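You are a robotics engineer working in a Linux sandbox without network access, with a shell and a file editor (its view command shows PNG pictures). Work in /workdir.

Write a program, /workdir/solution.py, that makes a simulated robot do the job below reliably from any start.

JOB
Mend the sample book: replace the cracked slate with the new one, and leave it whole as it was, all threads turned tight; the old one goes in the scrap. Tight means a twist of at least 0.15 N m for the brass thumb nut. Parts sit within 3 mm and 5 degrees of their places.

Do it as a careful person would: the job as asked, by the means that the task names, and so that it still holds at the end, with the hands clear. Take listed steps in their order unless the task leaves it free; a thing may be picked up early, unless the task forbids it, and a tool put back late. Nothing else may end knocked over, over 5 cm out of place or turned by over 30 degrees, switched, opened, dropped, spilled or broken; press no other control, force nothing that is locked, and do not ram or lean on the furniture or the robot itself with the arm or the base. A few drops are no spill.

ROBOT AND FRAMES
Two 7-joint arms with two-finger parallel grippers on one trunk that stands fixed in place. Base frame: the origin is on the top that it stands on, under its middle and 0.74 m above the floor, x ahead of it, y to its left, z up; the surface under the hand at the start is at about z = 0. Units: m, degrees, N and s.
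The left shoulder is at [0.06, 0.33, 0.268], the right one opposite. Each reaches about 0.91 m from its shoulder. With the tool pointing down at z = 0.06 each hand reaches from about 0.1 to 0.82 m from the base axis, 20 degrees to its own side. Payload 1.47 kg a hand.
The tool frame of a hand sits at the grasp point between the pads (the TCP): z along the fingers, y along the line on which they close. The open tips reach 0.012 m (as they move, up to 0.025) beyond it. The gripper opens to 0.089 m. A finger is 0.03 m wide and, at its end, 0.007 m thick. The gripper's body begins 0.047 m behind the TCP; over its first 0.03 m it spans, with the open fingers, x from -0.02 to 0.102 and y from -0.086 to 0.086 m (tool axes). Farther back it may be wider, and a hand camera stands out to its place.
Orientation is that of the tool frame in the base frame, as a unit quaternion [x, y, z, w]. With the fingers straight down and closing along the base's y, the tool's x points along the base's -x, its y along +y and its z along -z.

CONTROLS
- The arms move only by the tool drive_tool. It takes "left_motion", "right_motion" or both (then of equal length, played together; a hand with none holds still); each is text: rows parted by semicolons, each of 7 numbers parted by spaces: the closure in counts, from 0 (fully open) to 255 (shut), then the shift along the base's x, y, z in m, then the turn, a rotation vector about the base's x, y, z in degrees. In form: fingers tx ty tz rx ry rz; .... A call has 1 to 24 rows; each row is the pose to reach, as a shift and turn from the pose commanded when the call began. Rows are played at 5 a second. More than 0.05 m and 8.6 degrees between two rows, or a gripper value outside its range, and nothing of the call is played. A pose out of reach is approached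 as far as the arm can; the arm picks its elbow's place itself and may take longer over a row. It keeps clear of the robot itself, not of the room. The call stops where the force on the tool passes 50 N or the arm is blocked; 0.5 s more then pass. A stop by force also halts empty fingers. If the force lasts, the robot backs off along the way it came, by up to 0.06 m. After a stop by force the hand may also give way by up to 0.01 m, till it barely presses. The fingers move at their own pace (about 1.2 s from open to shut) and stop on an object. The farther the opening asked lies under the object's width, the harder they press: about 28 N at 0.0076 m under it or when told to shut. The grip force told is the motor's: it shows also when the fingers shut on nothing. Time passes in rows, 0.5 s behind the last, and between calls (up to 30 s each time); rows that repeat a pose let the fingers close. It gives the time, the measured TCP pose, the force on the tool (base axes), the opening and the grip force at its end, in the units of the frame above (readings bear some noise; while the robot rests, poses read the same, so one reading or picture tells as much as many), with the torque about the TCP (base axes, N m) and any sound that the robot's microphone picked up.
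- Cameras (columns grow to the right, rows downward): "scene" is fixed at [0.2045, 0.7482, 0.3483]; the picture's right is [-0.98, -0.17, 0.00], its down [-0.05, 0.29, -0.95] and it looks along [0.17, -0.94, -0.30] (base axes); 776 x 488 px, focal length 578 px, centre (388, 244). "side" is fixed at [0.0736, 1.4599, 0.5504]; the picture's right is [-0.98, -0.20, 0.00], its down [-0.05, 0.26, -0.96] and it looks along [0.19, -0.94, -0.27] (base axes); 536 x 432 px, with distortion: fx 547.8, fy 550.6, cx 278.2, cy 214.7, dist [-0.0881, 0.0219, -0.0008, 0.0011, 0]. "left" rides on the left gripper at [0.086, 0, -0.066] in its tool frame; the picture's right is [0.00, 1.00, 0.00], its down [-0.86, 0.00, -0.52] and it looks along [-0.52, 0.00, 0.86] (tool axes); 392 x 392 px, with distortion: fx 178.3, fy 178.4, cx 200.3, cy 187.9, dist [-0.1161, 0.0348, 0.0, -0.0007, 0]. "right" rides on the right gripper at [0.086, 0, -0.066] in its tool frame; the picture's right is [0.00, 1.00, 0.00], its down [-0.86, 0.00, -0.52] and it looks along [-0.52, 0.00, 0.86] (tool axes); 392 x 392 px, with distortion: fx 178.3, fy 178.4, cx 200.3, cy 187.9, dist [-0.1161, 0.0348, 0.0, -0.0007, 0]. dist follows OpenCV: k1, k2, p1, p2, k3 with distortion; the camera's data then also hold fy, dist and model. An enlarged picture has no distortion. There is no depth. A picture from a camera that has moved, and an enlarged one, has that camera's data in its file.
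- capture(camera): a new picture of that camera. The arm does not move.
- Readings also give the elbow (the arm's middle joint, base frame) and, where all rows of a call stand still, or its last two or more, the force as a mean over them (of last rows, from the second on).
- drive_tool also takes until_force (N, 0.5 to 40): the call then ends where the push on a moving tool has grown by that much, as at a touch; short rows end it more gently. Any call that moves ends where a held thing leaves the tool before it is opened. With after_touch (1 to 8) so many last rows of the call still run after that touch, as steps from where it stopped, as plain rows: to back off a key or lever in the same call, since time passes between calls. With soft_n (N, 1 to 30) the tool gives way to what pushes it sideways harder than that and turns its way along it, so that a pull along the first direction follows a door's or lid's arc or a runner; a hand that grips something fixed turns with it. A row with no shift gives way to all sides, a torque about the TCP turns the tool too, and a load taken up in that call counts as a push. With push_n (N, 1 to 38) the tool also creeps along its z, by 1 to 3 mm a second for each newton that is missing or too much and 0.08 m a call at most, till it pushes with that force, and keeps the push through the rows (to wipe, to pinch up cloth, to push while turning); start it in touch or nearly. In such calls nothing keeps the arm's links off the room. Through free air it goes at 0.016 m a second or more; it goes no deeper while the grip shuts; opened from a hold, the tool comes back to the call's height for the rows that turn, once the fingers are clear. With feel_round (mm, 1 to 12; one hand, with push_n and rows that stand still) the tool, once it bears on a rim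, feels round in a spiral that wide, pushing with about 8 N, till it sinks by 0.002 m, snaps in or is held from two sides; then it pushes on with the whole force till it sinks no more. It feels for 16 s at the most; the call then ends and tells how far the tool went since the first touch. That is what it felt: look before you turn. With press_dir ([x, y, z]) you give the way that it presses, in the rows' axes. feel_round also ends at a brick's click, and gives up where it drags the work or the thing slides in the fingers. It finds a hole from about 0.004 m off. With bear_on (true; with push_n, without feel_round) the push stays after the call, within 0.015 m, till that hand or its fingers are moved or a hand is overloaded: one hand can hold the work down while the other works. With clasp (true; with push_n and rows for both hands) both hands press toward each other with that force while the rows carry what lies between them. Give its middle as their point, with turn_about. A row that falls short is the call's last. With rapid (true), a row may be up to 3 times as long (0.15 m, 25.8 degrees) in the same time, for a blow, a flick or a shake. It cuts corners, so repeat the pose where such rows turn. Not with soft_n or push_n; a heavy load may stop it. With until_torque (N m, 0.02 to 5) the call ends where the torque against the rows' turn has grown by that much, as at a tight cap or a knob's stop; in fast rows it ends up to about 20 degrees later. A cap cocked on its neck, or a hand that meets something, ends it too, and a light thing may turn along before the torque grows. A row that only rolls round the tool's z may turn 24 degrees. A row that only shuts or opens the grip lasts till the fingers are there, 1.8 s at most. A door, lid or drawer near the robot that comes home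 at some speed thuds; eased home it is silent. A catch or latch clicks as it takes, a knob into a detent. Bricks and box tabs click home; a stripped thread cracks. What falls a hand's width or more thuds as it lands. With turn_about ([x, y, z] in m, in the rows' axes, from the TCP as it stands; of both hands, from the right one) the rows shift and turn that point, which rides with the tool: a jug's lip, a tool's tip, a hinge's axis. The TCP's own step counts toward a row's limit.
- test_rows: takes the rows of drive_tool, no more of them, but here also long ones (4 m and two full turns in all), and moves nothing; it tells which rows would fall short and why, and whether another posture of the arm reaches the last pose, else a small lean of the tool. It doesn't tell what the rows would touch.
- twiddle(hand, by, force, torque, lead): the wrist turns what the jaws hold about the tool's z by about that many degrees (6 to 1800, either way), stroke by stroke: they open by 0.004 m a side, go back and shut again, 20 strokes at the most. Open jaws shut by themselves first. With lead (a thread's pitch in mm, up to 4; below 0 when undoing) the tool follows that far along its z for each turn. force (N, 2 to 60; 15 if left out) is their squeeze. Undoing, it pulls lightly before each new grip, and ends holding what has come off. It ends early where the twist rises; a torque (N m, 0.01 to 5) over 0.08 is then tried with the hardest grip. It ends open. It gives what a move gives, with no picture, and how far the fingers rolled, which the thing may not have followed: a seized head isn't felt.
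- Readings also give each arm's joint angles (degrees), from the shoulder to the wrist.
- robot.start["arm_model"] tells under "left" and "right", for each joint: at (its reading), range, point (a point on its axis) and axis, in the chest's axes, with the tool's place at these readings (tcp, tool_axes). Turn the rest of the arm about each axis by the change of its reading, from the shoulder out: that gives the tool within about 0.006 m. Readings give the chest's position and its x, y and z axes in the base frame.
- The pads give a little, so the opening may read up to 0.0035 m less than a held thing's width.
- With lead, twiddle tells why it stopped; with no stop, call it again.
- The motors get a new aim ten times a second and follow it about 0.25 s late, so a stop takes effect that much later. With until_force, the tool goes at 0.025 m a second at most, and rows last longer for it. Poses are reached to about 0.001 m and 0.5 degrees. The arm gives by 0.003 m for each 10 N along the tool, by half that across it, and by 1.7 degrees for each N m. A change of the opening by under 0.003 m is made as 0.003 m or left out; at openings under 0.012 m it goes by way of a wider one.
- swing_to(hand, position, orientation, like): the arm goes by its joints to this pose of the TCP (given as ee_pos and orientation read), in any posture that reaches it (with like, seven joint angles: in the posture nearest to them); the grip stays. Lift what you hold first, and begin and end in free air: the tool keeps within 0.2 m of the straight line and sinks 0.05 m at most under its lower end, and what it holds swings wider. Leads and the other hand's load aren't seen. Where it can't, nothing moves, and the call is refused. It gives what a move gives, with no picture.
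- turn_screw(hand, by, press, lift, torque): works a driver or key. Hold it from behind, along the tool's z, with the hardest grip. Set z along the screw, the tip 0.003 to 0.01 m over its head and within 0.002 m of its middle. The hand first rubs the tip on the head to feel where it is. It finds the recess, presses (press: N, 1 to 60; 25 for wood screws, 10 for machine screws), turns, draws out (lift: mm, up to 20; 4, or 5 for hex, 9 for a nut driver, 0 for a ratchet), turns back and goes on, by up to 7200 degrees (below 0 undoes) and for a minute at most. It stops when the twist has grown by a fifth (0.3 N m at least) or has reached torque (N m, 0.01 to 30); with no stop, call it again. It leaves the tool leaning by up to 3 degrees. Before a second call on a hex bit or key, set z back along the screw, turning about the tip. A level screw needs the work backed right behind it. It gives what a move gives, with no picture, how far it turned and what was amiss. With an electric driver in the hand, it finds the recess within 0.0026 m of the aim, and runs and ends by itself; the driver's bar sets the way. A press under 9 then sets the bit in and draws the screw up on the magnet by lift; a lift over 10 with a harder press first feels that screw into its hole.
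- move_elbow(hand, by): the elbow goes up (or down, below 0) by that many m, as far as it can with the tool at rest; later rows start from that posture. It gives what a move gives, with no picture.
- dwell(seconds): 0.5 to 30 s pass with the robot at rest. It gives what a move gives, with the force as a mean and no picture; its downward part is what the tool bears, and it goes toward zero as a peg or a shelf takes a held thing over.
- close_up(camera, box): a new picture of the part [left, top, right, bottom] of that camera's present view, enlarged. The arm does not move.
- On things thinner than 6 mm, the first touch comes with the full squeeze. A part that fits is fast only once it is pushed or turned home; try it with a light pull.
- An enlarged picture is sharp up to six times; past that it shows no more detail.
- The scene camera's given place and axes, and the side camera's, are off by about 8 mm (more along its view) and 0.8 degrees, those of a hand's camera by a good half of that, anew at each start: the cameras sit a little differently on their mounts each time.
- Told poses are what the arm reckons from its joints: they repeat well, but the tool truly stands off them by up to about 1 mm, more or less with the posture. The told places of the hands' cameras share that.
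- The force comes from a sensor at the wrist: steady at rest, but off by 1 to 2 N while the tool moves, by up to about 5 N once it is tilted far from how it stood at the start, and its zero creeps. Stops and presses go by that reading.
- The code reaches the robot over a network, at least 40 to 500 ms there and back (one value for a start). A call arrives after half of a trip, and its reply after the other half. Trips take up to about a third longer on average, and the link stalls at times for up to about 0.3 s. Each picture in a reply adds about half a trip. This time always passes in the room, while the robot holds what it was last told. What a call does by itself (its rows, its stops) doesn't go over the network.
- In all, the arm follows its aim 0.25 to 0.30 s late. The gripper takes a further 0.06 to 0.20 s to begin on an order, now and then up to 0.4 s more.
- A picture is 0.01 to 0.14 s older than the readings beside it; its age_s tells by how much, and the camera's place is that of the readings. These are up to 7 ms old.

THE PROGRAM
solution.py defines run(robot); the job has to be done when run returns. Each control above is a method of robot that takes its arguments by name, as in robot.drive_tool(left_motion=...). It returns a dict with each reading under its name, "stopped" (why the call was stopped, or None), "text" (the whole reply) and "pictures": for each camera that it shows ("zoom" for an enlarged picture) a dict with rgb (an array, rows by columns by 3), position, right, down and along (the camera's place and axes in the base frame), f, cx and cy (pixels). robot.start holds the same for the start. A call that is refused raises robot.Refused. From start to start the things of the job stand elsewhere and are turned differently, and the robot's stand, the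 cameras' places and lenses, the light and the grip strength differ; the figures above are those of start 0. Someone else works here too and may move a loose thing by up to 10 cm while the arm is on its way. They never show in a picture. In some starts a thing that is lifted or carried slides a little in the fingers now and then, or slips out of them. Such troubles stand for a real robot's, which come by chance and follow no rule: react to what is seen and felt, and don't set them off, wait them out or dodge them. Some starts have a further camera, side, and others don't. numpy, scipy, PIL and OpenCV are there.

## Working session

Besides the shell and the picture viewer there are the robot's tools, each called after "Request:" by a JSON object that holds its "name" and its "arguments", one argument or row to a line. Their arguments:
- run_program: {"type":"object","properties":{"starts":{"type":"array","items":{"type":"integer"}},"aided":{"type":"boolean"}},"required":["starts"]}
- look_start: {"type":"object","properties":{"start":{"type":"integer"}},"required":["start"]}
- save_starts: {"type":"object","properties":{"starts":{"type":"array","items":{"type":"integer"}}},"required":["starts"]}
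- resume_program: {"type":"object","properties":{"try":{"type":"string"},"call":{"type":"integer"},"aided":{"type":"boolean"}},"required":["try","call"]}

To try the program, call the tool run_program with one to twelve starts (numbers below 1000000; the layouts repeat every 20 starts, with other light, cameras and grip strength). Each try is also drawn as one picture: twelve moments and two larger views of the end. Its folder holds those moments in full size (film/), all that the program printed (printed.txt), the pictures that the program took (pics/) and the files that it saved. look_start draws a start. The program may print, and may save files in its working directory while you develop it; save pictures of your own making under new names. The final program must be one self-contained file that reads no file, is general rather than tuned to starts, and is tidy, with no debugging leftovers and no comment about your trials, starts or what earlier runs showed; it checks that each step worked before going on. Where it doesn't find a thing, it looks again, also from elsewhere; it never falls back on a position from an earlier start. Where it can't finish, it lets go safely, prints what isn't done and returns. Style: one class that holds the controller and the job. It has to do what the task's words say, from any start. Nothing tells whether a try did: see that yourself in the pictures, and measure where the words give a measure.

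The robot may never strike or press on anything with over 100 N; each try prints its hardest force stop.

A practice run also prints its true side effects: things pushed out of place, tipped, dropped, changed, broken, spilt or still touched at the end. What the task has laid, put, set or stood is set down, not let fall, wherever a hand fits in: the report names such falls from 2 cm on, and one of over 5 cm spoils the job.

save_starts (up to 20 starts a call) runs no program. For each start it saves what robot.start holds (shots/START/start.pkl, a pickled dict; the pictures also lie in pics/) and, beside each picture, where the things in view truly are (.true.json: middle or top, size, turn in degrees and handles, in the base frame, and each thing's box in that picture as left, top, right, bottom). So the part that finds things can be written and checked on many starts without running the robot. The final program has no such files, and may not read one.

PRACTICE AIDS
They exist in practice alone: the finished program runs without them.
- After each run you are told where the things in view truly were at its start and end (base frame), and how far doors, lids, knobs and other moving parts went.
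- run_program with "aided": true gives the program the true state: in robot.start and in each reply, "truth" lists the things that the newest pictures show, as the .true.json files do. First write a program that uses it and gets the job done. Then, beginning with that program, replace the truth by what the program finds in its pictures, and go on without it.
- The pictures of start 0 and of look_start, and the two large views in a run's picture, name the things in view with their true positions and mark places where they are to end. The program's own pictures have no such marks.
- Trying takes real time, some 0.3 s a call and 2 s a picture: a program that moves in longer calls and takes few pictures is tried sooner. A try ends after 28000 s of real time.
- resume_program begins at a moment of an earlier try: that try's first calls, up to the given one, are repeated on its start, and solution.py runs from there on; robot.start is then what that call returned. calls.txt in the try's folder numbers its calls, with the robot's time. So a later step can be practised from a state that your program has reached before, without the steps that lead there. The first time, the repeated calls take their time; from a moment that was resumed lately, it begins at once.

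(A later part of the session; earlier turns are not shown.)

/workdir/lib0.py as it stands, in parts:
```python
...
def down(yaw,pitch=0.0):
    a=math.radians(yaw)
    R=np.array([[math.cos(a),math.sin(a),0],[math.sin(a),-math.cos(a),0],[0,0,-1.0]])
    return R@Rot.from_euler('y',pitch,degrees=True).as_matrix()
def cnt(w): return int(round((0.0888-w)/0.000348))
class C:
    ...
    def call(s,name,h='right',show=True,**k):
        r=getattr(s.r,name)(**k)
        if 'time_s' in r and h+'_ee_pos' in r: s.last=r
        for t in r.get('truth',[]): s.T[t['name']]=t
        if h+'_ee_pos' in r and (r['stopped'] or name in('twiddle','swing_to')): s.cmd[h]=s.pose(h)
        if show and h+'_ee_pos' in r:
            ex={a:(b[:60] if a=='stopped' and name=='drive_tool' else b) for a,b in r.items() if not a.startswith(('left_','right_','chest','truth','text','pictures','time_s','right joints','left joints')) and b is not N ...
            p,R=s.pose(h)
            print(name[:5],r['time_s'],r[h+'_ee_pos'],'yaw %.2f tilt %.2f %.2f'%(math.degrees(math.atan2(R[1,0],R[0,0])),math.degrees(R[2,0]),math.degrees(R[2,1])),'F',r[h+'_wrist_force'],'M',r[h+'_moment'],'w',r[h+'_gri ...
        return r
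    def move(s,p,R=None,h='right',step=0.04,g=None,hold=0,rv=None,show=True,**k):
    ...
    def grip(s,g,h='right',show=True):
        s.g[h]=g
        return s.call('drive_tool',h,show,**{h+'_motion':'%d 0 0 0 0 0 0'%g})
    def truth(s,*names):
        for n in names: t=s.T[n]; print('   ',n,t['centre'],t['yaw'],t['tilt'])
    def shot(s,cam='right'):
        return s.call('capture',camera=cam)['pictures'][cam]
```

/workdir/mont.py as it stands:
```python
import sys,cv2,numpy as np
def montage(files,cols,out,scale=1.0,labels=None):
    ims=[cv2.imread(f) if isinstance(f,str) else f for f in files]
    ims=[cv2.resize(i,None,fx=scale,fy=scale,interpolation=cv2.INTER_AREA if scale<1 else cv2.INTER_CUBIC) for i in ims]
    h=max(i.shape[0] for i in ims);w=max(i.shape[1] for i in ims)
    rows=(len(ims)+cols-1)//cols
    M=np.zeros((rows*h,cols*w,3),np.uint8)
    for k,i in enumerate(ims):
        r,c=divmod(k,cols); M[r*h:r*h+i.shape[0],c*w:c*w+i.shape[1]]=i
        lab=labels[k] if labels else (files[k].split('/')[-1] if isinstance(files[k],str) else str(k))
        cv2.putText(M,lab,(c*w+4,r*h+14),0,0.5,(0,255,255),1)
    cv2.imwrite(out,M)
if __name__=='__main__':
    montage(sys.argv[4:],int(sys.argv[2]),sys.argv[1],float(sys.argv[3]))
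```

Request:
{"name": "resume_program", "arguments": {
  "try": "005_start0",
  "call": 27,
  "aided": true
}}

```text
start 0: the program ran to its end; ended at 287 s after 11 calls; force stops 0; side effects: book nut is still touched; picture: runs/006_start0/film.png
truly, at the start (base frame, m): sample book back middle [0.387, -0.143, 0.039], turned -132.0 degrees; cork sample middle [0.387, -0.143, 0.021], turned -132.0 degrees; brick sample middle [0.387, -0.143, 0.031], turned -132.0 degrees; new slate middle [0.276, -0.373, 0.005], turned 157.0 degrees; oak sample middle [0.387, -0.143, 0.051], turned -132.0 degrees; sample book cover middle [0.387, -0.143, 0.061], turned -132.0 degrees; brass thumb nut middle [0.427, -0.099, 0.073], turned -132.0 degrees; cracked slate middle [0.387, -0.143, 0.041], turned -132.0 degrees; scrap top [0.359, 0.162, 0.004], turned -107.0 degrees; scrap tray middle [0.359, 0.162, 0.013], turned -107.0 degrees; sample book leaflet middle [0.656, -0.11, 0.133], turned -104.0 degrees
truly, at the end (base frame, m): sample book back middle [0.387, -0.144, 0.039], turned -132.0 degrees; cork sample middle [0.387, -0.144, 0.021], turned -132.0 degrees; brick sample middle [0.387, -0.144, 0.031], turned -132.0 degrees; new slate middle [0.276, -0.373, 0.005], turned 157.0 degrees; oak sample middle [0.387, -0.144, 0.051], turned -132.0 degrees; sample book cover middle [0.387, -0.144, 0.061], turned -132.0 degrees; brass thumb nut middle [0.427, -0.099, 0.08], turned 4.0 degrees; cracked slate middle [0.387, -0.144, 0.041], turned -132.0 degrees; scrap top [0.359, 0.162, 0.004], turned -107.0 degrees; sample book leaflet middle [0.656, -0.11, 0.133], turned -104.0 degrees; scrap tray middle [0.359, 0.162, 0.013], turned -107.0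 degrees
dwell 275.8 [0.4269, -0.0989, 0.1024] yaw 44.41 tilt -0.33 1.72 F [-0.5, -0.7, 0.2] M [0.09, -0.05, 0.02] w 0.0453 0.1 q [16, 4, 17, 135, -4, 41, -8] 
drive 278.4 [0.4272, -0.0993, 0.1023] yaw 48.01 tilt 0.15 -0.06 F [-0.6, -0.5, -0.2] M [0.05, -0.08, 0.02] w 0.0453 0.1 q [15, 4, 17, 135, -2, 41, -14] 
drive 280.1 [0.4274, -0.0994, 0.1024] yaw 48.01 tilt 0.21 0.09 F [-0.1, -0.8, -0.1] M [0.03, -0.09, 0.03] w 0.03 28.1 q [15, 4, 17, 135, -2, 41, -14] 
dwell 281.4 [0.4273, -0.0994, 0.1024] yaw 48.01 tilt 0.21 0.09 F [0.0, -0.9, -0.1] M [0.03, -0.1, 0.02] w 0.03 28.0 q [15, 4, 17, 135, -2, 41, -14] 
drive 282.9 [0.4274, -0.0994, 0.1024] yaw 48.01 tilt 0.15 -0.06 F [-0.6, -0.7, -0.2] M [0.05, -0.11, 0.01] w 0.03 28.0 q [15, 4, 17, 135, -2, 41, -14] {'stopped': 'stopped in row 3 (right hand): the force on the tool changed', 'stopped in row 3 (right hand)': "the force on the tool changed by as much as was asked; the commanded pose now lies on the row's line, as far along as the tool got"}
dwell 284.3 [0.4274, -0.0994, 0.1024] yaw 48.01 tilt 0.15 -0.06 F [-0.7, -0.5, -0.2] M [0.06, -0.09, 0.02] w 0.03 28.1 q [15, 4, 17, 135, -2, 41, -14] 
    brass thumb nut [0.427, -0.099, 0.08] 4.0 0
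    sample book back [0.387, -0.144, 0.039] -132.0 0
drive 286.1 [0.4272, -0.0993, 0.1024] yaw 48.01 tilt 0.15 -0.06 F [-1.2, -0.1, -0.1] M [0.04, -0.09, 0.03] w 0.03 27.7 q [15, 4, 17, 135, -2, 41, -14] {'stopped': 'stopped in row 2 (right hand): the force on the tool changed', 'stopped in row 2 (right hand)': "the force on the tool changed by as much as was asked; the commanded pose now lies on the row's line, as far along as the tool got"}
    brass thumb nut [0.427, -0.099, 0.08] 4.0 0
    sample book back [0.387, -0.144, 0.039] -132.0 0
```

```bash
cd /workdir; python3 mont.py v/a.png 2 1 $(ls runs/006_start0/pics/*_zoom.png | tail -4)
```

```text
(no output)
```

View /workdir/v/a.png

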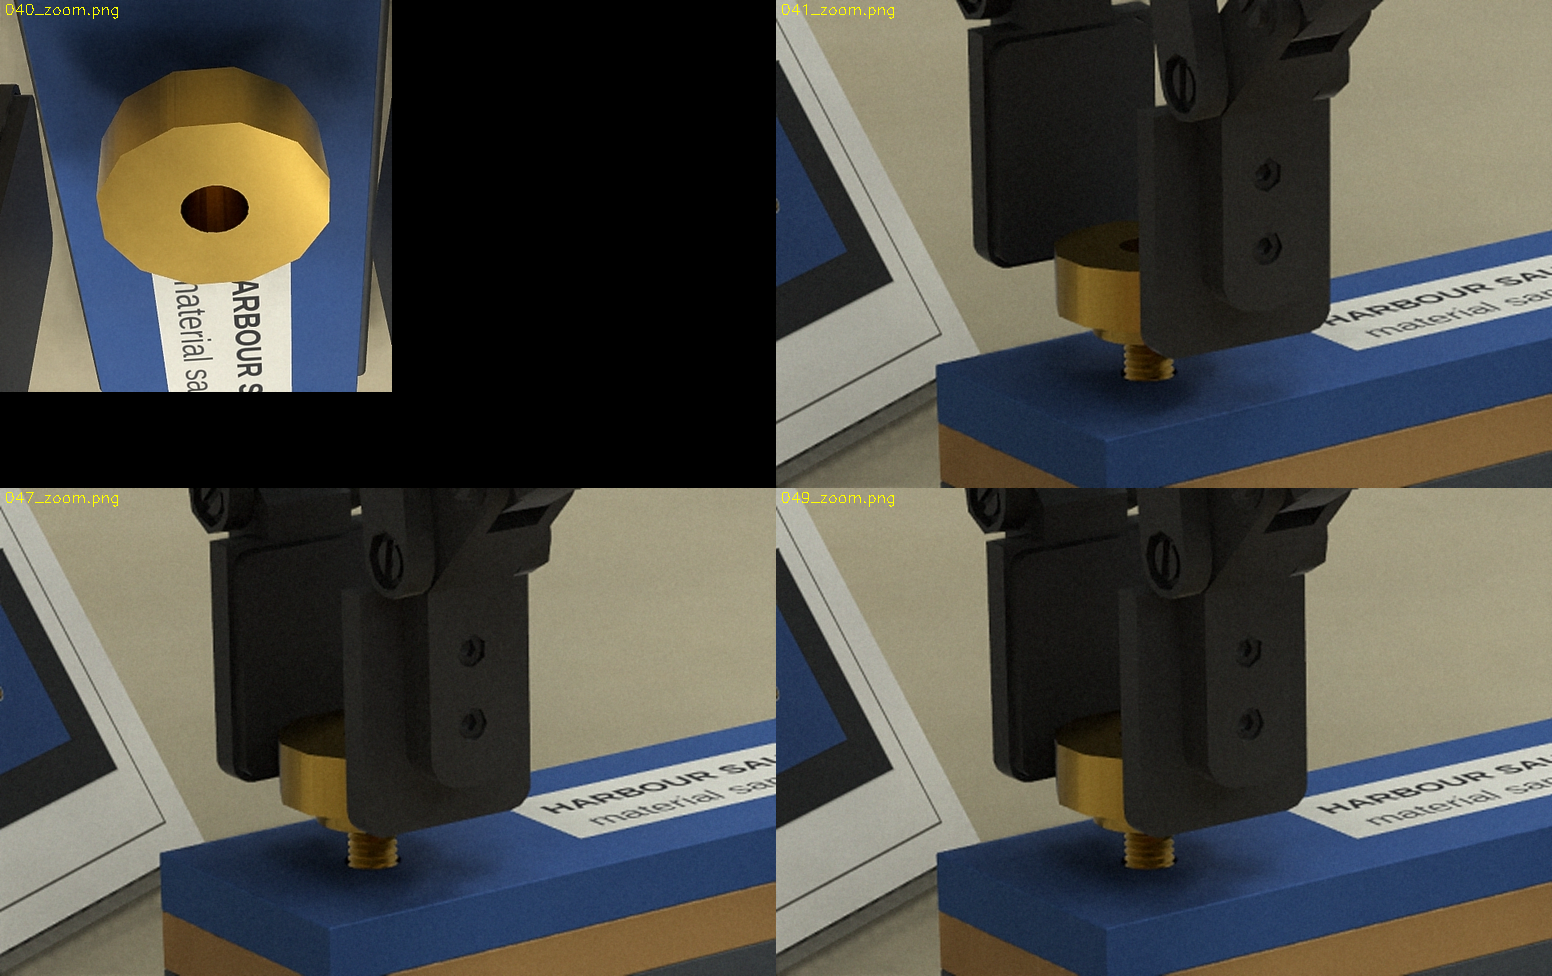

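```bash
cd /workdir; 
cat lib0.py > solution.py; cat >> solution.py <<'E'
def run(robot):
    c=C(robot); c.g['right']=cnt(0.045)
    c.call('dwell',seconds=0.5)
    z=0.102
    for k in range(4):
        c.move([0.427,-0.099,z],down(48),hold=2,show=False)
        c.move([0.427,-0.099,z],down(-42),hold=2,show=False)
        c.grip(255)
        for j in range(6):
            z+=0.00125/12
            r=c.move([0.427,-0.099,z],down(-42+30*(j+1)),until_torque=0.3)
            if r['stopped']: break
        c.truth('brass thumb nut','sample book back')
        r=c.move([0.427,-0.099,z+0.004],step=0.001,until_force=3)
        if not r['stopped']: break
        c.grip(cnt(0.045),show=False)
    c.move([0.427,-0.099,0.13],step=0.002,until_force=3)
    c.call('close_up',camera='scene',box=[315,205,375,255])
    c.truth('brass thumb nut','sample book back')
E
sed -i "s/ex={a:(b\[:60\] if a=='stopped' and name=='drive_tool' else b) for a,b in r.items() if not a.startswith((/ex={a:(b[:75] if a=='stopped' and name=='drive_tool' else b) for a,b in r.items() if not a.startswith(('stopped in',/" lib0.py solution.py
```

```text
(no output)
```

Request:
{"name": "resume_program", "arguments": {
  "try": "005_start0",
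  "call": 27,
  "aided": true
}}

```text
start 0: the program ran to its end; ended at 332 s after 27 calls; force stops 0; side effects: none; picture: runs/007_start0/film.png
truly, at the start (base frame, m): sample book back middle [0.387, -0.143, 0.039], turned -132.0 degrees; cork sample middle [0.387, -0.143, 0.021], turned -132.0 degrees; brick sample middle [0.387, -0.143, 0.031], turned -132.0 degrees; new slate middle [0.276, -0.373, 0.005], turned 157.0 degrees; oak sample middle [0.387, -0.143, 0.051], turned -132.0 degrees; sample book cover middle [0.387, -0.143, 0.061], turned -132.0 degrees; brass thumb nut middle [0.427, -0.099, 0.073], turned -132.0 degrees; cracked slate middle [0.387, -0.143, 0.041], turned -132.0 degrees; scrap top [0.359, 0.162, 0.004], turned -107.0 degrees; scrap tray middle [0.359, 0.162, 0.013], turned -107.0 degrees; sample book leaflet middle [0.656, -0.11, 0.133], turned -104.0 degrees
truly, at the end (base frame, m): sample book back middle [0.387, -0.144, 0.039], turned -132.0 degrees; cork sample middle [0.387, -0.144, 0.021], turned -132.0 degrees; brick sample middle [0.387, -0.144, 0.031], turned -132.0 degrees; new slate middle [0.276, -0.373, 0.005], turned 157.0 degrees; oak sample middle [0.387, -0.144, 0.051], turned -132.0 degrees; sample book cover middle [0.387, -0.144, 0.061], turned -132.0 degrees; brass thumb nut middle [0.427, -0.099, 0.08], turned 4.0 degrees; cracked slate middle [0.387, -0.144, 0.041], turned -132.0 degrees; scrap top [0.359, 0.162, 0.004], turned -107.0 degrees; sample book leaflet middle [0.656, -0.11, 0.133], turned -104.0 degrees; scrap tray middle [0.359, 0.162, 0.013], turned -107.0 degrees
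e force on the tool changed by as much as '}
drive 295.8 [0.4273, -0.0991, 0.1026] yaw -41.58 tilt 0.07 -0.15 F [0.5, 0.4, 0.2] M [0.07, -0.05, 0.02] w 0.03 28.3 q [19, 4, 13, 135, -2, 41, 75] 
drive 298.2 [0.4265, -0.0991, 0.1023] yaw -12.86 tilt -0.34 0.04 F [0.0, 0.0, 0.0] M [0.03, -0.02, 0.03] w 0.0279 27.6 q [18, 4, 14, 134, -1, 41, 46] {'stopped': 'stopped in row 4 (right hand): the torque grew by the amount asked; the com'}
    brass thumb nut [0.427, -0.099, 0.08] 8.0 0
    sample book back [0.387, -0.144, 0.039] -132.0 0
drive 299.8 [0.4265, -0.0991, 0.1023] yaw -12.97 tilt -0.34 0.04 F [-0.4, -0.4, 0.0] M [0.03, -0.03, 0.03] w 0.0279 27.6 q [18, 4, 14, 135, -1, 41, 46] {'stopped': 'stopped in row 4 (right hand): the force on the tool changed by as much as '}
drive 309.1 [0.4271, -0.0989, 0.1025] yaw -41.94 tilt -0.04 -0.11 F [-0.6, -0.2, 0.0] M [-0.03, -0.02, 0.02] w 0.0297 28.4 q [19, 4, 13, 135, -1, 41, 75] 
drive 311.5 [0.4268, -0.0991, 0.1025] yaw -12.97 tilt -0.11 0.01 F [-0.4, -0.3, 0.2] M [-0.01, -0.04, -0.01] w 0.0276 28.1 q [18, 4, 14, 135, -2, 41, 46] {'stopped': 'stopped in row 4 (right hand): the torque grew by the amount asked; the com'}
    brass thumb nut [0.427, -0.099, 0.08] 9.0 0
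    sample book back [0.387, -0.144, 0.039] -132.0 0
drive 312.9 [0.4268, -0.0991, 0.1025] yaw -12.97 tilt -0.11 0.01 F [-0.4, -0.2, 0.1] M [0.0, -0.03, 0.0] w 0.0276 27.2 q [18, 4, 14, 135, -2, 41, 46] {'stopped': 'stopped in row 3 (right hand): the force on the tool changed by as much as '}
drive 323.1 [0.427, -0.0989, 0.1021] yaw -42.09 tilt 0.00 0.00 F [0.1, 0.2, -0.1] M [0.05, -0.02, 0.02] w 0.0297 28.4 q [19, 4, 13, 135, -2, 41, 75] 
drive 324.3 [0.4272, -0.0991, 0.102] yaw -38.79 tilt -0.11 0.04 F [-0.1, 0.4, 0.0] M [0.04, 0.01, 0.03] w 0.03 28.6 q [19, 4, 13, 135, -1, 41, 72] {'stopped': 'stopped in row 2 (right hand): the torque grew by the amount asked; the com'}
    brass thumb nut [0.427, -0.099, 0.08] 4.0 0
    sample book back [0.387, -0.144, 0.039] -132.0 0
drive 325.7 [0.4272, -0.0991, 0.102] yaw -38.90 tilt -0.11 0.04 F [-0.1, 0.0, -0.1] M [0.03, 0.04, 0.04] w 0.03 28.0 q [19, 4, 13, 135, -1, 41, 72] {'stopped': 'stopped in row 3 (right hand): the force on the tool changed by as much as '}
drive 331.1 [0.4271, -0.0994, 0.1297] yaw -38.90 tilt 0.00 0.00 F [-0.3, -0.2, 0.0] M [0.01, -0.03, 0.02] w 0.0453 0.0 q [19, 1, 13, 133, 0, 46, 71] 
    brass thumb nut [0.427, -0.099, 0.08] 4.0 0
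    sample book back [0.387, -0.144, 0.039] -132.0 0
```

```bash
cd /workdir; head -5 runs/007_start0/printed.txt | cut -c1-250
cat lib0.py > solution.py; cat >> solution.py <<'E'
def run(robot):
    c=C(robot); c.g['right']=cnt(0.045)
    c.call('dwell',seconds=0.5)
    z=0.102
    c.move([0.427,-0.099,z],down(44),hold=2,show=False)
    c.grip(255)
    for j in range(8):
        r=c.move([0.427,-0.099,z+0.0006*(j+1)],hold=3)
        c.truth('brass thumb nut','sample book back')
        if r['right_wrist_force'][2]<-12: break
    c.call('close_up',camera='scene',box=[300,190,450,300])
E
```

```text
dwell 275.8 [0.4269, -0.0988, 0.1026] yaw 44.41 tilt -0.33 1.72 F [-0.5, -0.7, 0.2] M [0.09, -0.05, 0.02] w 0.0453 0.0 q [16, 4, 17, 135, -4, 41, -8] 
drive 282.5 [0.4272, -0.0989, 0.1018] yaw -42.20 tilt 0.07 -0.15 F [0.2, 0.3, 0.2] M [0.02, -0.03, 0.01] w 0.03 28.3 q [19, 4, 13, 135, -2, 41, 76] 
drive 284.8 [0.427, -0.099, 0.1017] yaw -13.55 tilt 0.10 -0.13 F [0.2, -0.3, 0.1] M [-0.03, -0.01, 0.02] w 0.0276 28.2 q [18, 4, 14, 135, -2, 41, 47] {'stopped': 'stopped in row 4 (right hand): the torque grew by the amount asked; the com'}
    brass thumb nut [0.427, -0.099, 0.08] 8.0 0
    sample book back [0.387, -0.144, 0.039] -132.0 0
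```

Request:
{"name": "resume_program", "arguments": {
  "try": "005_start0",
  "call": 27,
  "aided": true
}}

```text
start 0: the program ran to its end; ended at 293 s after 12 calls; force stops 0; side effects: book nut is still touched; picture: runs/008_start0/film.png
truly, at the start (base frame, m): sample book back middle [0.387, -0.143, 0.039], turned -132.0 degrees; cork sample middle [0.387, -0.143, 0.021], turned -132.0 degrees; brick sample middle [0.387, -0.143, 0.031], turned -132.0 degrees; new slate middle [0.276, -0.373, 0.005], turned 157.0 degrees; oak sample middle [0.387, -0.143, 0.051], turned -132.0 degrees; sample book cover middle [0.387, -0.143, 0.061], turned -132.0 degrees; brass thumb nut middle [0.427, -0.099, 0.073], turned -132.0 degrees; cracked slate middle [0.387, -0.143, 0.041], turned -132.0 degrees; scrap top [0.359, 0.162, 0.004], turned -107.0 degrees; scrap tray middle [0.359, 0.162, 0.013], turned -107.0 degrees; sample book leaflet middle [0.656, -0.11, 0.133], turned -104.0 degrees
truly, at the end (base frame, m): sample book back middle [0.387, -0.144, 0.039], turned -132.0 degrees; cork sample middle [0.387, -0.144, 0.022], turned -132.0 degrees; brick sample middle [0.387, -0.144, 0.032], turned -132.0 degrees; new slate middle [0.276, -0.373, 0.005], turned 157.0 degrees; oak sample middle [0.387, -0.144, 0.052], turned -132.0 degrees; sample book cover middle [0.387, -0.144, 0.062], turned -132.0 degrees; brass thumb nut middle [0.427, -0.099, 0.081], turned 4.0 degrees; cracked slate middle [0.387, -0.144, 0.042], turned -132.0 degrees; scrap top [0.359, 0.162, 0.004], turned -107.0 degrees; sample book leaflet middle [0.656, -0.11, 0.133], turned -104.0 degrees; scrap tray middle [0.359, 0.162, 0.013], turned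 -107.0 degrees
dwell 275.9 [0.4269, -0.0988, 0.1026] yaw 44.41 tilt -0.33 1.72 F [-0.4, -0.7, 0.1] M [0.08, -0.06, 0.02] w 0.0453 0.0 q [16, 4, 17, 135, -4, 41, -8] 
drive 278.8 [0.4273, -0.0992, 0.1026] yaw 43.90 tilt 0.06 0.15 F [0.1, -0.6, 0.0] M [-0.02, -0.06, 0.03] w 0.03 28.4 q [16, 4, 17, 135, -2, 41, -10] 
drive 280.5 [0.4273, -0.0992, 0.1026] yaw 43.90 tilt 0.06 0.15 F [0.2, -0.8, 0.1] M [0.0, -0.07, 0.02] w 0.03 27.8 q [16, 4, 17, 135, -2, 41, -10] 
    brass thumb nut [0.427, -0.099, 0.08] 4.0 0
    sample book back [0.387, -0.144, 0.039] -132.0 0
drive 282.2 [0.4273, -0.0992, 0.1026] yaw 43.90 tilt 0.06 0.15 F [0.6, 0.1, -2.8] M [0.02, -0.06, 0.02] w 0.03 28.0 q [16, 4, 17, 135, -2, 41, -10] 
    brass thumb nut [0.427, -0.099, 0.08] 4.0 0
    sample book back [0.387, -0.144, 0.039] -132.0 0
drive 283.9 [0.4273, -0.0992, 0.1026] yaw 43.90 tilt 0.06 0.15 F [0.0, 0.1, -3.2] M [0.0, -0.06, 0.02] w 0.03 27.4 q [16, 4, 17, 135, -2, 41, -10] 
    brass thumb nut [0.427, -0.099, 0.08] 4.0 0
    sample book back [0.387, -0.144, 0.039] -132.0 0
drive 285.6 [0.4273, -0.0993, 0.1026] yaw 43.90 tilt 0.06 0.15 F [0.6, 0.5, -6.1] M [0.01, -0.07, 0.01] w 0.03 27.8 q [16, 4, 17, 135, -2, 41, -10] 
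    brass thumb nut [0.427, -0.099, 0.08] 4.0 0
    sample book back [0.387, -0.144, 0.039] -132.0 0
drive 287.3 [0.4273, -0.0993, 0.1026] yaw 43.90 tilt 0.06 0.15 F [0.2, 0.4, -6.4] M [-0.01, -0.06, 0.01] w 0.03 27.6 q [16, 4, 17, 135, -2, 41, -10] 
    brass thumb nut [0.427, -0.099, 0.08] 4.0 0
    sample book back [0.387, -0.144, 0.039] -132.0 0
drive 289.0 [0.4269, -0.0996, 0.1029] yaw 43.90 tilt 0.17 0.19 F [-0.3, -0.3, -7.9] M [0.06, -0.09, 0.02] w 0.03 27.9 q [16, 4, 17, 135, -2, 41, -10] 
    brass thumb nut [0.427, -0.099, 0.081] 4.0 0
    sample book back [0.387, -0.144, 0.039] -132.0 0
drive 290.7 [0.4267, -0.0998, 0.1033] yaw 43.79 tilt 0.21 0.09 F [-0.6, -0.4, -8.2] M [0.05, -0.07, 0.0] w 0.03 28.3 q [16, 4, 17, 135, -2, 41, -10] 
    brass thumb nut [0.427, -0.1, 0.081] 4.0 0
    sample book back [0.387, -0.144, 0.039] -132.0 0
drive 292.4 [0.4264, -0.0992, 0.1034] yaw 43.90 tilt 0.11 0.04 F [-1.5, -1.5, -8.9] M [0.06, -0.05, 0.0] w 0.03 27.6 q [16, 4, 17, 135, -2, 41, -10] 
    brass thumb nut [0.427, -0.099, 0.081] 4.0 0
    sample book back [0.387, -0.144, 0.039] -132.0 0
```

```bash
cd /workdir; 
cat lib0.py > solution.py; cat >> solution.py <<'E'
def run(robot):
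    c=C(robot); c.g['right']=cnt(0.045)
    c.call('dwell',seconds=0.5)
    z=0.102
    c.move([0.427,-0.099,z],down(44),hold=2,show=False)
    c.grip(255)
    c.move([0.427,-0.099,z],down(-16),until_torque=0.3); c.truth('brass thumb nut')
    for y in range(-6,100,10):
        r=c.move([0.427,-0.099,z+0.0015],down(y),hold=1); c.truth('brass thumb nut')
        if abs(r['right_moment'][2])>0.6: break
    c.call('close_up',camera='scene',box=[300,190,450,300])
E
```

```text
(no output)
```

Request:
{"name": "resume_program", "arguments": {
  "try": "005_start0",
  "call": 27,
  "aided": true
}}

```text
start 0: the program ran to its end; ended at 299 s after 16 calls; force stops 0; side effects: book nut is still touched; picture: runs/009_start0/film.png
truly, at the start (base frame, m): sample book back middle [0.387, -0.143, 0.039], turned -132.0 degrees; cork sample middle [0.387, -0.143, 0.021], turned -132.0 degrees; brick sample middle [0.387, -0.143, 0.031], turned -132.0 degrees; new slate middle [0.276, -0.373, 0.005], turned 157.0 degrees; oak sample middle [0.387, -0.143, 0.051], turned -132.0 degrees; sample book cover middle [0.387, -0.143, 0.061], turned -132.0 degrees; brass thumb nut middle [0.427, -0.099, 0.073], turned -132.0 degrees; cracked slate middle [0.387, -0.143, 0.041], turned -132.0 degrees; scrap top [0.359, 0.162, 0.004], turned -107.0 degrees; scrap tray middle [0.359, 0.162, 0.013], turned -107.0 degrees; sample book leaflet middle [0.656, -0.11, 0.133], turned -104.0 degrees
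truly, at the end (base frame, m): sample book back middle [0.387, -0.144, 0.039], turned -132.0 degrees; cork sample middle [0.387, -0.144, 0.021], turned -132.0 degrees; brick sample middle [0.387, -0.144, 0.031], turned -132.0 degrees; new slate middle [0.276, -0.373, 0.005], turned 157.0 degrees; oak sample middle [0.387, -0.144, 0.051], turned -132.0 degrees; sample book cover middle [0.387, -0.144, 0.061], turned -132.0 degrees; brass thumb nut middle [0.427, -0.099, 0.081], turned 53.0 degrees; cracked slate middle [0.387, -0.144, 0.041], turned -132.0 degrees; scrap top [0.359, 0.162, 0.004], turned -107.0 degrees; sample book leaflet middle [0.656, -0.11, 0.133], turned -104.0 degrees; scrap tray middle [0.359, 0.162, 0.013], turned -107.0 degrees
0.1026] yaw 43.90 tilt 0.06 0.15 F [0.1, -1.0, 0.0] M [0.02, -0.08, 0.01] w 0.03 28.4 q [16, 4, 17, 135, -2, 41, -10] 
drive 281.5 [0.4272, -0.0989, 0.1024] yaw -16.10 tilt 0.24 0.08 F [0.1, -0.8, 0.2] M [0.06, -0.03, 0.03] w 0.03 27.8 q [18, 4, 14, 135, -2, 41, 50] 
    brass thumb nut [0.428, -0.099, 0.08] -56.0 0
drive 283.0 [0.4272, -0.099, 0.1025] yaw -6.07 tilt 0.23 0.10 F [0.5, 0.1, -2.5] M [0.08, -0.04, 0.01] w 0.03 28.0 q [18, 4, 14, 135, -2, 41, 40] 
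    brass thumb nut [0.427, -0.099, 0.08] -46.0 0
drive 284.5 [0.4272, -0.0991, 0.1025] yaw 3.90 tilt 0.23 0.12 F [-0.2, 0.4, -3.0] M [0.0, -0.07, 0.01] w 0.03 28.2 q [17, 4, 15, 135, -2, 41, 30] 
    brass thumb nut [0.428, -0.099, 0.08] -36.0 0
drive 286.0 [0.4272, -0.0991, 0.1025] yaw 13.90 tilt 0.21 0.14 F [0.2, -0.6, -3.1] M [0.08, -0.01, 0.02] w 0.03 27.5 q [17, 4, 15, 135, -2, 41, 20] 
    brass thumb nut [0.427, -0.099, 0.08] -26.0 0
drive 287.5 [0.4272, -0.0992, 0.1026] yaw 23.54 tilt 0.22 0.05 F [0.5, -0.6, -3.4] M [0.05, 0.0, 0.03] w 0.03 27.9 q [16, 4, 16, 135, -2, 41, 10] 
    brass thumb nut [0.427, -0.099, 0.08] -17.0 0
drive 289.0 [0.4272, -0.0993, 0.1026] yaw 33.94 tilt 0.22 0.07 F [-0.1, -0.1, -3.0] M [0.02, -0.04, 0.01] w 0.03 27.4 q [16, 4, 16, 135, -2, 41, 0] 
    brass thumb nut [0.427, -0.099, 0.08] -6.0 0
drive 290.5 [0.4273, -0.0993, 0.1026] yaw 43.90 tilt 0.21 0.09 F [-0.2, 0.4, -3.1] M [-0.01, -0.05, 0.0] w 0.03 28.6 q [16, 4, 17, 135, -2, 41, -10] 
    brass thumb nut [0.427, -0.099, 0.08] 4.0 0
drive 292.0 [0.4269, -0.0995, 0.1038] yaw 53.90 tilt 0.00 0.00 F [0.4, -0.4, -0.7] M [0.05, 0.0, 0.01] w 0.03 28.1 q [15, 4, 17, 135, -2, 41, -20] 
    brass thumb nut [0.427, -0.099, 0.082] 14.0 0
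drive 293.5 [0.427, -0.0994, 0.1033] yaw 63.76 tilt 0.16 -0.04 F [0.4, -0.3, -0.6] M [0.03, 0.0, 0.03] w 0.03 27.9 q [15, 4, 18, 135, -2, 41, -30] 
    brass thumb nut [0.427, -0.099, 0.081] 23.0 0
drive 295.0 [0.4269, -0.0996, 0.1028] yaw 73.58 tilt 0.09 0.07 F [0.2, -0.8, -0.4] M [0.09, -0.02, 0.02] w 0.03 28.1 q [14, 4, 18, 135, -2, 41, -40] 
    brass thumb nut [0.427, -0.099, 0.081] 33.0 0
drive 296.5 [0.427, -0.0998, 0.1035] yaw 83.51 tilt 0.01 0.16 F [-0.2, -0.2, -1.1] M [0.02, -0.05, 0.02] w 0.03 28.3 q [14, 4, 18, 135, -2, 41, -50] 
    brass thumb nut [0.427, -0.099, 0.081] 43.0 0
drive 298.0 [0.427, -0.0997, 0.1031] yaw 93.49 tilt -0.08 0.08 F [0.0, -0.4, -0.6] M [0.04, -0.02, 0.02] w 0.03 28.8 q [13, 4, 19, 135, -2, 41, -60] 
    brass thumb nut [0.427, -0.099, 0.081] 53.0 0
```

```bash
cd /workdir; tail -1 runs/009_start0/calls.txt
cat lib0.py > solution.py; cat >> solution.py <<'E'
def run(robot):
    c=C(robot); c.g['right']=255
    c.call('dwell',seconds=0.5)
    c.move([0.427,-0.099,0.125],step=0.002,until_force=3)
    c.shot()
    c.move([0.25,-0.13,0.125],down(48),show=False)
    c.move([0.25,-0.13,0.04],show=False)
    c.move([0.25,-0.13,0.02],step=0.002,until_force=3)
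    c.grip(cnt(0.045)); c.shot()
    c.move([0.25,-0.13,0.14],show=False); c.shot(); c.truth('brass thumb nut')
    B=np.array([0.387,-0.1437])
    spots={'sample book cover':(0.22,-0.02),'oak sample':(0.40,-0.33),'cracked slate':(0.359,0.162)}
    for name,top in (('sample book cover',0.066),('oak sample',0.056),('cracked slate',0.046)):
        c.grip(cnt(0.064),show=False)
        c.move([*B,0.15],down(48),show=False); c.shot()
        z=top-0.008+0.0225
        c.move([*B,z],step=0.01,show=False); c.shot()
        c.grip(255); c.shot()
        c.move([*B,z+0.015],step=0.002,until_force=8)
        c.move([*B,0.112],step=0.002,until_force=8)
        c.shot(); c.truth(name,'sample book back')
        s=spots[name]; yaw=73 if 'slate' in name else 48
        c.move([*s,0.112],down(yaw),show=False)
        c.move([*s,0.04],show=False)
        c.move([*s,0.015],step=0.002,until_force=3)
        c.grip(cnt(0.064)); c.shot()
        c.move([*s,0.14],show=False); c.shot(); c.truth(name)
    c.move([*B,0.15],down(48),show=False); c.shot()
    c.call('close_up',camera='scene',box=[315,205,435,295])
    t=c.T['new slate']; s=t['centre'][:2]
    c.move([*s,0.14],down(t['yaw']+180),show=False); c.shot()
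    c.move([*s,0.0245],step=0.01)
    c.grip(255); c.shot()
    c.move([*s,0.112],step=0.01)
    c.move([B[0]+0.05,B[1]-0.05,0.112],down(48)); c.shot()
    c.move([*B,0.112],down(48)); c.shot()
    c.move([*B,0.105],step=0.002); c.shot(); c.truth('new slate','sample book back')
E
```

```text
43 298.3 s close_up
```

Request:
{"name": "resume_program", "arguments": {
  "try": "009_start0",
  "call": 43,
  "aided": true
}}

```text
start 0: the program ran to its end; ended at 418 s after 76 calls; force stops 0; side effects: book slate is still touched; picture: runs/010_start0/film.png
truly, at the start (base frame, m): sample book back middle [0.387, -0.143, 0.039], turned -132.0 degrees; cork sample middle [0.387, -0.143, 0.021], turned -132.0 degrees; brick sample middle [0.387, -0.143, 0.031], turned -132.0 degrees; new slate middle [0.276, -0.373, 0.005], turned 157.0 degrees; oak sample middle [0.387, -0.143, 0.051], turned -132.0 degrees; sample book cover middle [0.387, -0.143, 0.061], turned -132.0 degrees; brass thumb nut middle [0.427, -0.099, 0.073], turned -132.0 degrees; cracked slate middle [0.387, -0.143, 0.041], turned -132.0 degrees; scrap top [0.359, 0.162, 0.004], turned -107.0 degrees; scrap tray middle [0.359, 0.162, 0.013], turned -107.0 degrees; sample book leaflet middle [0.656, -0.11, 0.133], turned -104.0 degrees
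truly, at the end (base frame, m): sample book back middle [0.387, -0.144, 0.039], turned -132.0 degrees; cork sample middle [0.387, -0.144, 0.021], turned -132.0 degrees; brick sample middle [0.387, -0.144, 0.031], turned -132.0 degrees; new slate middle [0.387, -0.144, 0.086], turned -132.0 degrees; oak sample middle [0.414, -0.317, 0.005], turned -131.0 degrees; sample book cover middle [0.22, -0.02, 0.005], turned -132.0 degrees; brass thumb nut middle [0.25, -0.129, 0.007], turned 8.0 degrees; cracked slate middle [0.359, 0.162, 0.009], turned -107.0 degrees; scrap top [0.359, 0.162, 0.004], turned -107.0 degrees; sample book leaflet middle [0.656, -0.11, 0.133], turned -104.0 degrees; scrap tray middle [0.359, 0.162, 0.013], turned -107.0 degrees
sample book back [0.387, -0.144, 0.039] -132.0 0
drive 363.1 [0.4006, -0.3296, 0.0342] yaw 47.90 tilt -0.10 -0.05 F [0.2, 0.4, 0.6] M [-0.07, 0.07, 0.01] w 0.0501 27.8 q [-2, 0, 2, 156, 0, 24, -48] {'stopped': 'stopped in row 5 (right hand): the force on the tool changed by as much as '}
drive 364.6 [0.4006, -0.3297, 0.0342] yaw 47.90 tilt -0.10 -0.05 F [0.1, 0.2, 0.0] M [-0.06, 0.02, 0.02] w 0.0639 0.1 q [-2, 0, 2, 156, 0, 24, -48] 
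    oak sample [0.401, -0.33, 0.011] -132.0 4
drive 376.3 [0.3867, -0.1436, 0.0611] yaw 48.01 tilt -0.05 0.10 F [-0.3, 0.0, -0.2] M [-0.03, -0.05, 0.02] w 0.0501 27.6 q [10, 1, 20, 148, -1, 31, -18] 
drive 379.3 [0.3864, -0.1443, 0.075] yaw 48.05 tilt -0.05 0.10 F [0.5, -0.2, -2.3] M [0.03, 0.01, 0.03] w 0.0501 27.3 q [10, -2, 20, 148, 1, 34, -19] 
drive 384.0 [0.3862, -0.1436, 0.1118] yaw 48.01 tilt -0.05 0.10 F [-0.1, -0.4, -2.1] M [0.04, -0.01, 0.01] w 0.0501 27.9 q [10, -8, 20, 146, 4, 41, -21] 
    cracked slate [0.387, -0.143, 0.092] -132.0 0
    sample book back [0.387, -0.144, 0.039] -132.0 0
drive 390.9 [0.3582, 0.1618, 0.0292] yaw 73.17 tilt 0.05 0.32 F [-0.1, -0.1, -1.8] M [-0.02, 0.02, 0.03] w 0.0501 27.4 q [36, 38, 26, 102, -23, 45, 0] {'stopped': 'stopped in row 8 (right hand): the force on the tool changed by as much as '}
drive 392.1 [0.3583, 0.1619, 0.0293] yaw 73.17 tilt 0.05 0.32 F [-0.2, -0.3, 0.0] M [0.02, -0.02, 0.02] w 0.0645 0.0 q [36, 38, 26, 102, -23, 45, 0] 
    cracked slate [0.359, 0.162, 0.009] -107.0 0
drive 404.8 [0.2767, -0.3731, 0.0245] yaw -22.96 tilt -0.05 -0.22 F [-0.1, -0.2, 0.1] M [0.0, -0.03, 0.02] w 0.0645 0.0 q [-15, -21, 6, 179, 6, 22, 8] 
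drive 407.0 [0.2764, -0.3731, 0.0246] yaw -22.96 tilt 0.09 -0.14 F [-0.7, 0.0, -0.2] M [-0.06, -0.12, 0.04] w 0.0501 27.8 q [-15, -21, 6, 179, 6, 22, 8] 
drive 410.2 [0.2758, -0.3726, 0.1127] yaw -22.96 tilt 0.07 -0.25 F [0.0, -0.2, -1.9] M [0.0, 0.01, 0.03] w 0.0501 27.4 q [-16, -46, 6, 174, 6, 52, 8] 
drive 413.1 [0.4376, -0.1933, 0.1121] yaw 47.90 tilt 0.05 -0.10 F [-0.3, -0.2, -2.3] M [0.0, -0.02, 0.03] w 0.0501 27.4 q [6, -3, 14, 141, 1, 42, -29] 
drive 414.9 [0.3867, -0.1434, 0.1121] yaw 47.80 tilt 0.10 0.05 F [-0.2, 0.0, -2.3] M [-0.02, -0.01, 0.02] w 0.0501 27.6 q [11, -8, 19, 146, 4, 41, -21] 
drive 417.1 [0.3869, -0.1438, 0.1053] yaw 47.80 tilt 0.05 -0.10 F [0.1, -0.3, -2.2] M [0.03, 0.03, 0.05] w 0.0501 27.7 q [11, -6, 19, 146, 4, 40, -21] 
    new slate [0.387, -0.144, 0.086] -132.0 0
    sample book back [0.387, -0.144, 0.039] -132.0 0
```

```bash
cd /workdir; head -22 runs/010_start0/printed.txt | cut -c1-170; python3 mont.py v/a.png 5 1 $(ls runs/010_start0/pics/*_right.png | tail -27 | awk 'NR!=9&&NR!=11&&NR!=15&&NR!=17&&NR!=8&&NR!=14&&NR!=26')
```

```text
dwell 299.9 [0.4272, -0.0995, 0.1029] yaw 93.97 tilt -0.01 0.16 F [-0.1, 0.0, -0.5] M [-0.03, 0.0, 0.02] w 0.03 27.9 q [13, 4, 19, 135, -2, 41, -60] 
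drive 303.0 [0.4266, -0.0986, 0.1253] yaw 93.97 tilt 0.08 0.08 F [-0.3, -0.3, -0.1] M [0.04, -0.01, 0.03] w 0.03 27.9 q [13, 2, 19, 134, -1, 45, -61] 
drive 309.6 [0.2497, -0.1296, 0.0293] yaw 48.41 tilt 0.14 -0.31 F [-0.2, 0.0, 0.2] M [0.04, -0.04, 0.03] w 0.03 28.0 q [18, -11, 33, 168, 17, 22, -14] {'stopped': 'stoppe
drive 311.1 [0.2497, -0.1296, 0.0293] yaw 48.41 tilt 0.14 -0.31 F [-0.3, -0.3, -0.1] M [0.02, -0.03, 0.03] w 0.0447 0.1 q [18, -11, 33, 168, 17, 22, -14] 
    brass thumb nut [0.25, -0.129, 0.007] 8.0 0
drive 323.8 [0.3872, -0.1442, 0.0809] yaw 47.90 tilt 0.00 0.00 F [0.0, 0.0, 0.3] M [-0.02, 0.01, 0.02] w 0.0501 27.9 q [9, -3, 21, 147, 2, 35, -20] 
drive 326.8 [0.3873, -0.1442, 0.0953] yaw 47.90 tilt 0.00 0.00 F [-0.2, -0.2, -0.8] M [0.01, -0.02, 0.02] w 0.0501 27.7 q [9, -5, 21, 147, 3, 38, -20] 
drive 329.5 [0.3872, -0.1442, 0.112] yaw 47.90 tilt 0.00 0.00 F [-0.2, -0.2, -0.6] M [0.01, -0.01, 0.03] w 0.0501 27.3 q [9, -8, 20, 146, 4, 41, -21] 
    sample book cover [0.387, -0.144, 0.092] -132.0 0
    sample book back [0.387, -0.144, 0.039] -132.0 0
drive 336.3 [0.2202, -0.0205, 0.0251] yaw 47.90 tilt 0.05 -0.10 F [0.0, 0.3, 1.3] M [-0.06, 0.07, 0.01] w 0.0501 27.2 q [21, 4, 41, 154, -7, 23, 20] {'stopped': 'stopped 
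drive 337.8 [0.2201, -0.0206, 0.025] yaw 47.90 tilt 0.05 -0.10 F [-0.3, -0.2, -0.1] M [0.01, -0.02, 0.03] w 0.0639 0.1 q [21, 4, 41, 154, -7, 23, 20] 
    sample book cover [0.22, -0.02, 0.005] -132.0 0
drive 350.9 [0.387, -0.1435, 0.0707] yaw 47.90 tilt 0.00 0.00 F [-0.3, -0.4, 0.6] M [0.04, -0.03, 0.01] w 0.0501 27.9 q [9, -1, 20, 148, 0, 33, -19] 
drive 353.9 [0.3869, -0.1439, 0.0853] yaw 47.90 tilt 0.00 0.00 F [0.1, -0.4, -0.7] M [0.04, -0.02, 0.02] w 0.0501 27.5 q [10, -3, 20, 147, 2, 36, -20] 
drive 357.6 [0.3871, -0.1437, 0.1114] yaw 47.90 tilt 0.00 0.00 F [-0.1, -0.2, -0.9] M [0.0, -0.01, 0.02] w 0.0501 27.3 q [10, -7, 20, 146, 4, 41, -21] 
    oak sample [0.387, -0.144, 0.093] -132.0 0
    sample book back [0.387, -0.144, 0.039] -132.0 0
drive 363.1 [0.4006, -0.3296, 0.0342] yaw 47.90 tilt -0.10 -0.05 F [0.2, 0.4, 0.6] M [-0.07, 0.07, 0.01] w 0.0501 27.8 q [-2, 0, 2, 156, 0, 24, -48] {'stopped': 'stopped 
drive 364.6 [0.4006, -0.3297, 0.0342] yaw 47.90 tilt -0.10 -0.05 F [0.1, 0.2, 0.0] M [-0.06, 0.02, 0.02] w 0.0639 0.1 q [-2, 0, 2, 156, 0, 24, -48] 
    oak sample [0.401, -0.33, 0.011] -132.0 4
drive 376.3 [0.3867, -0.1436, 0.0611] yaw 48.01 tilt -0.05 0.10 F [-0.3, 0.0, -0.2] M [-0.03, -0.05, 0.02] w 0.0501 27.6 q [10, 1, 20, 148, -1, 31, -18] 
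```

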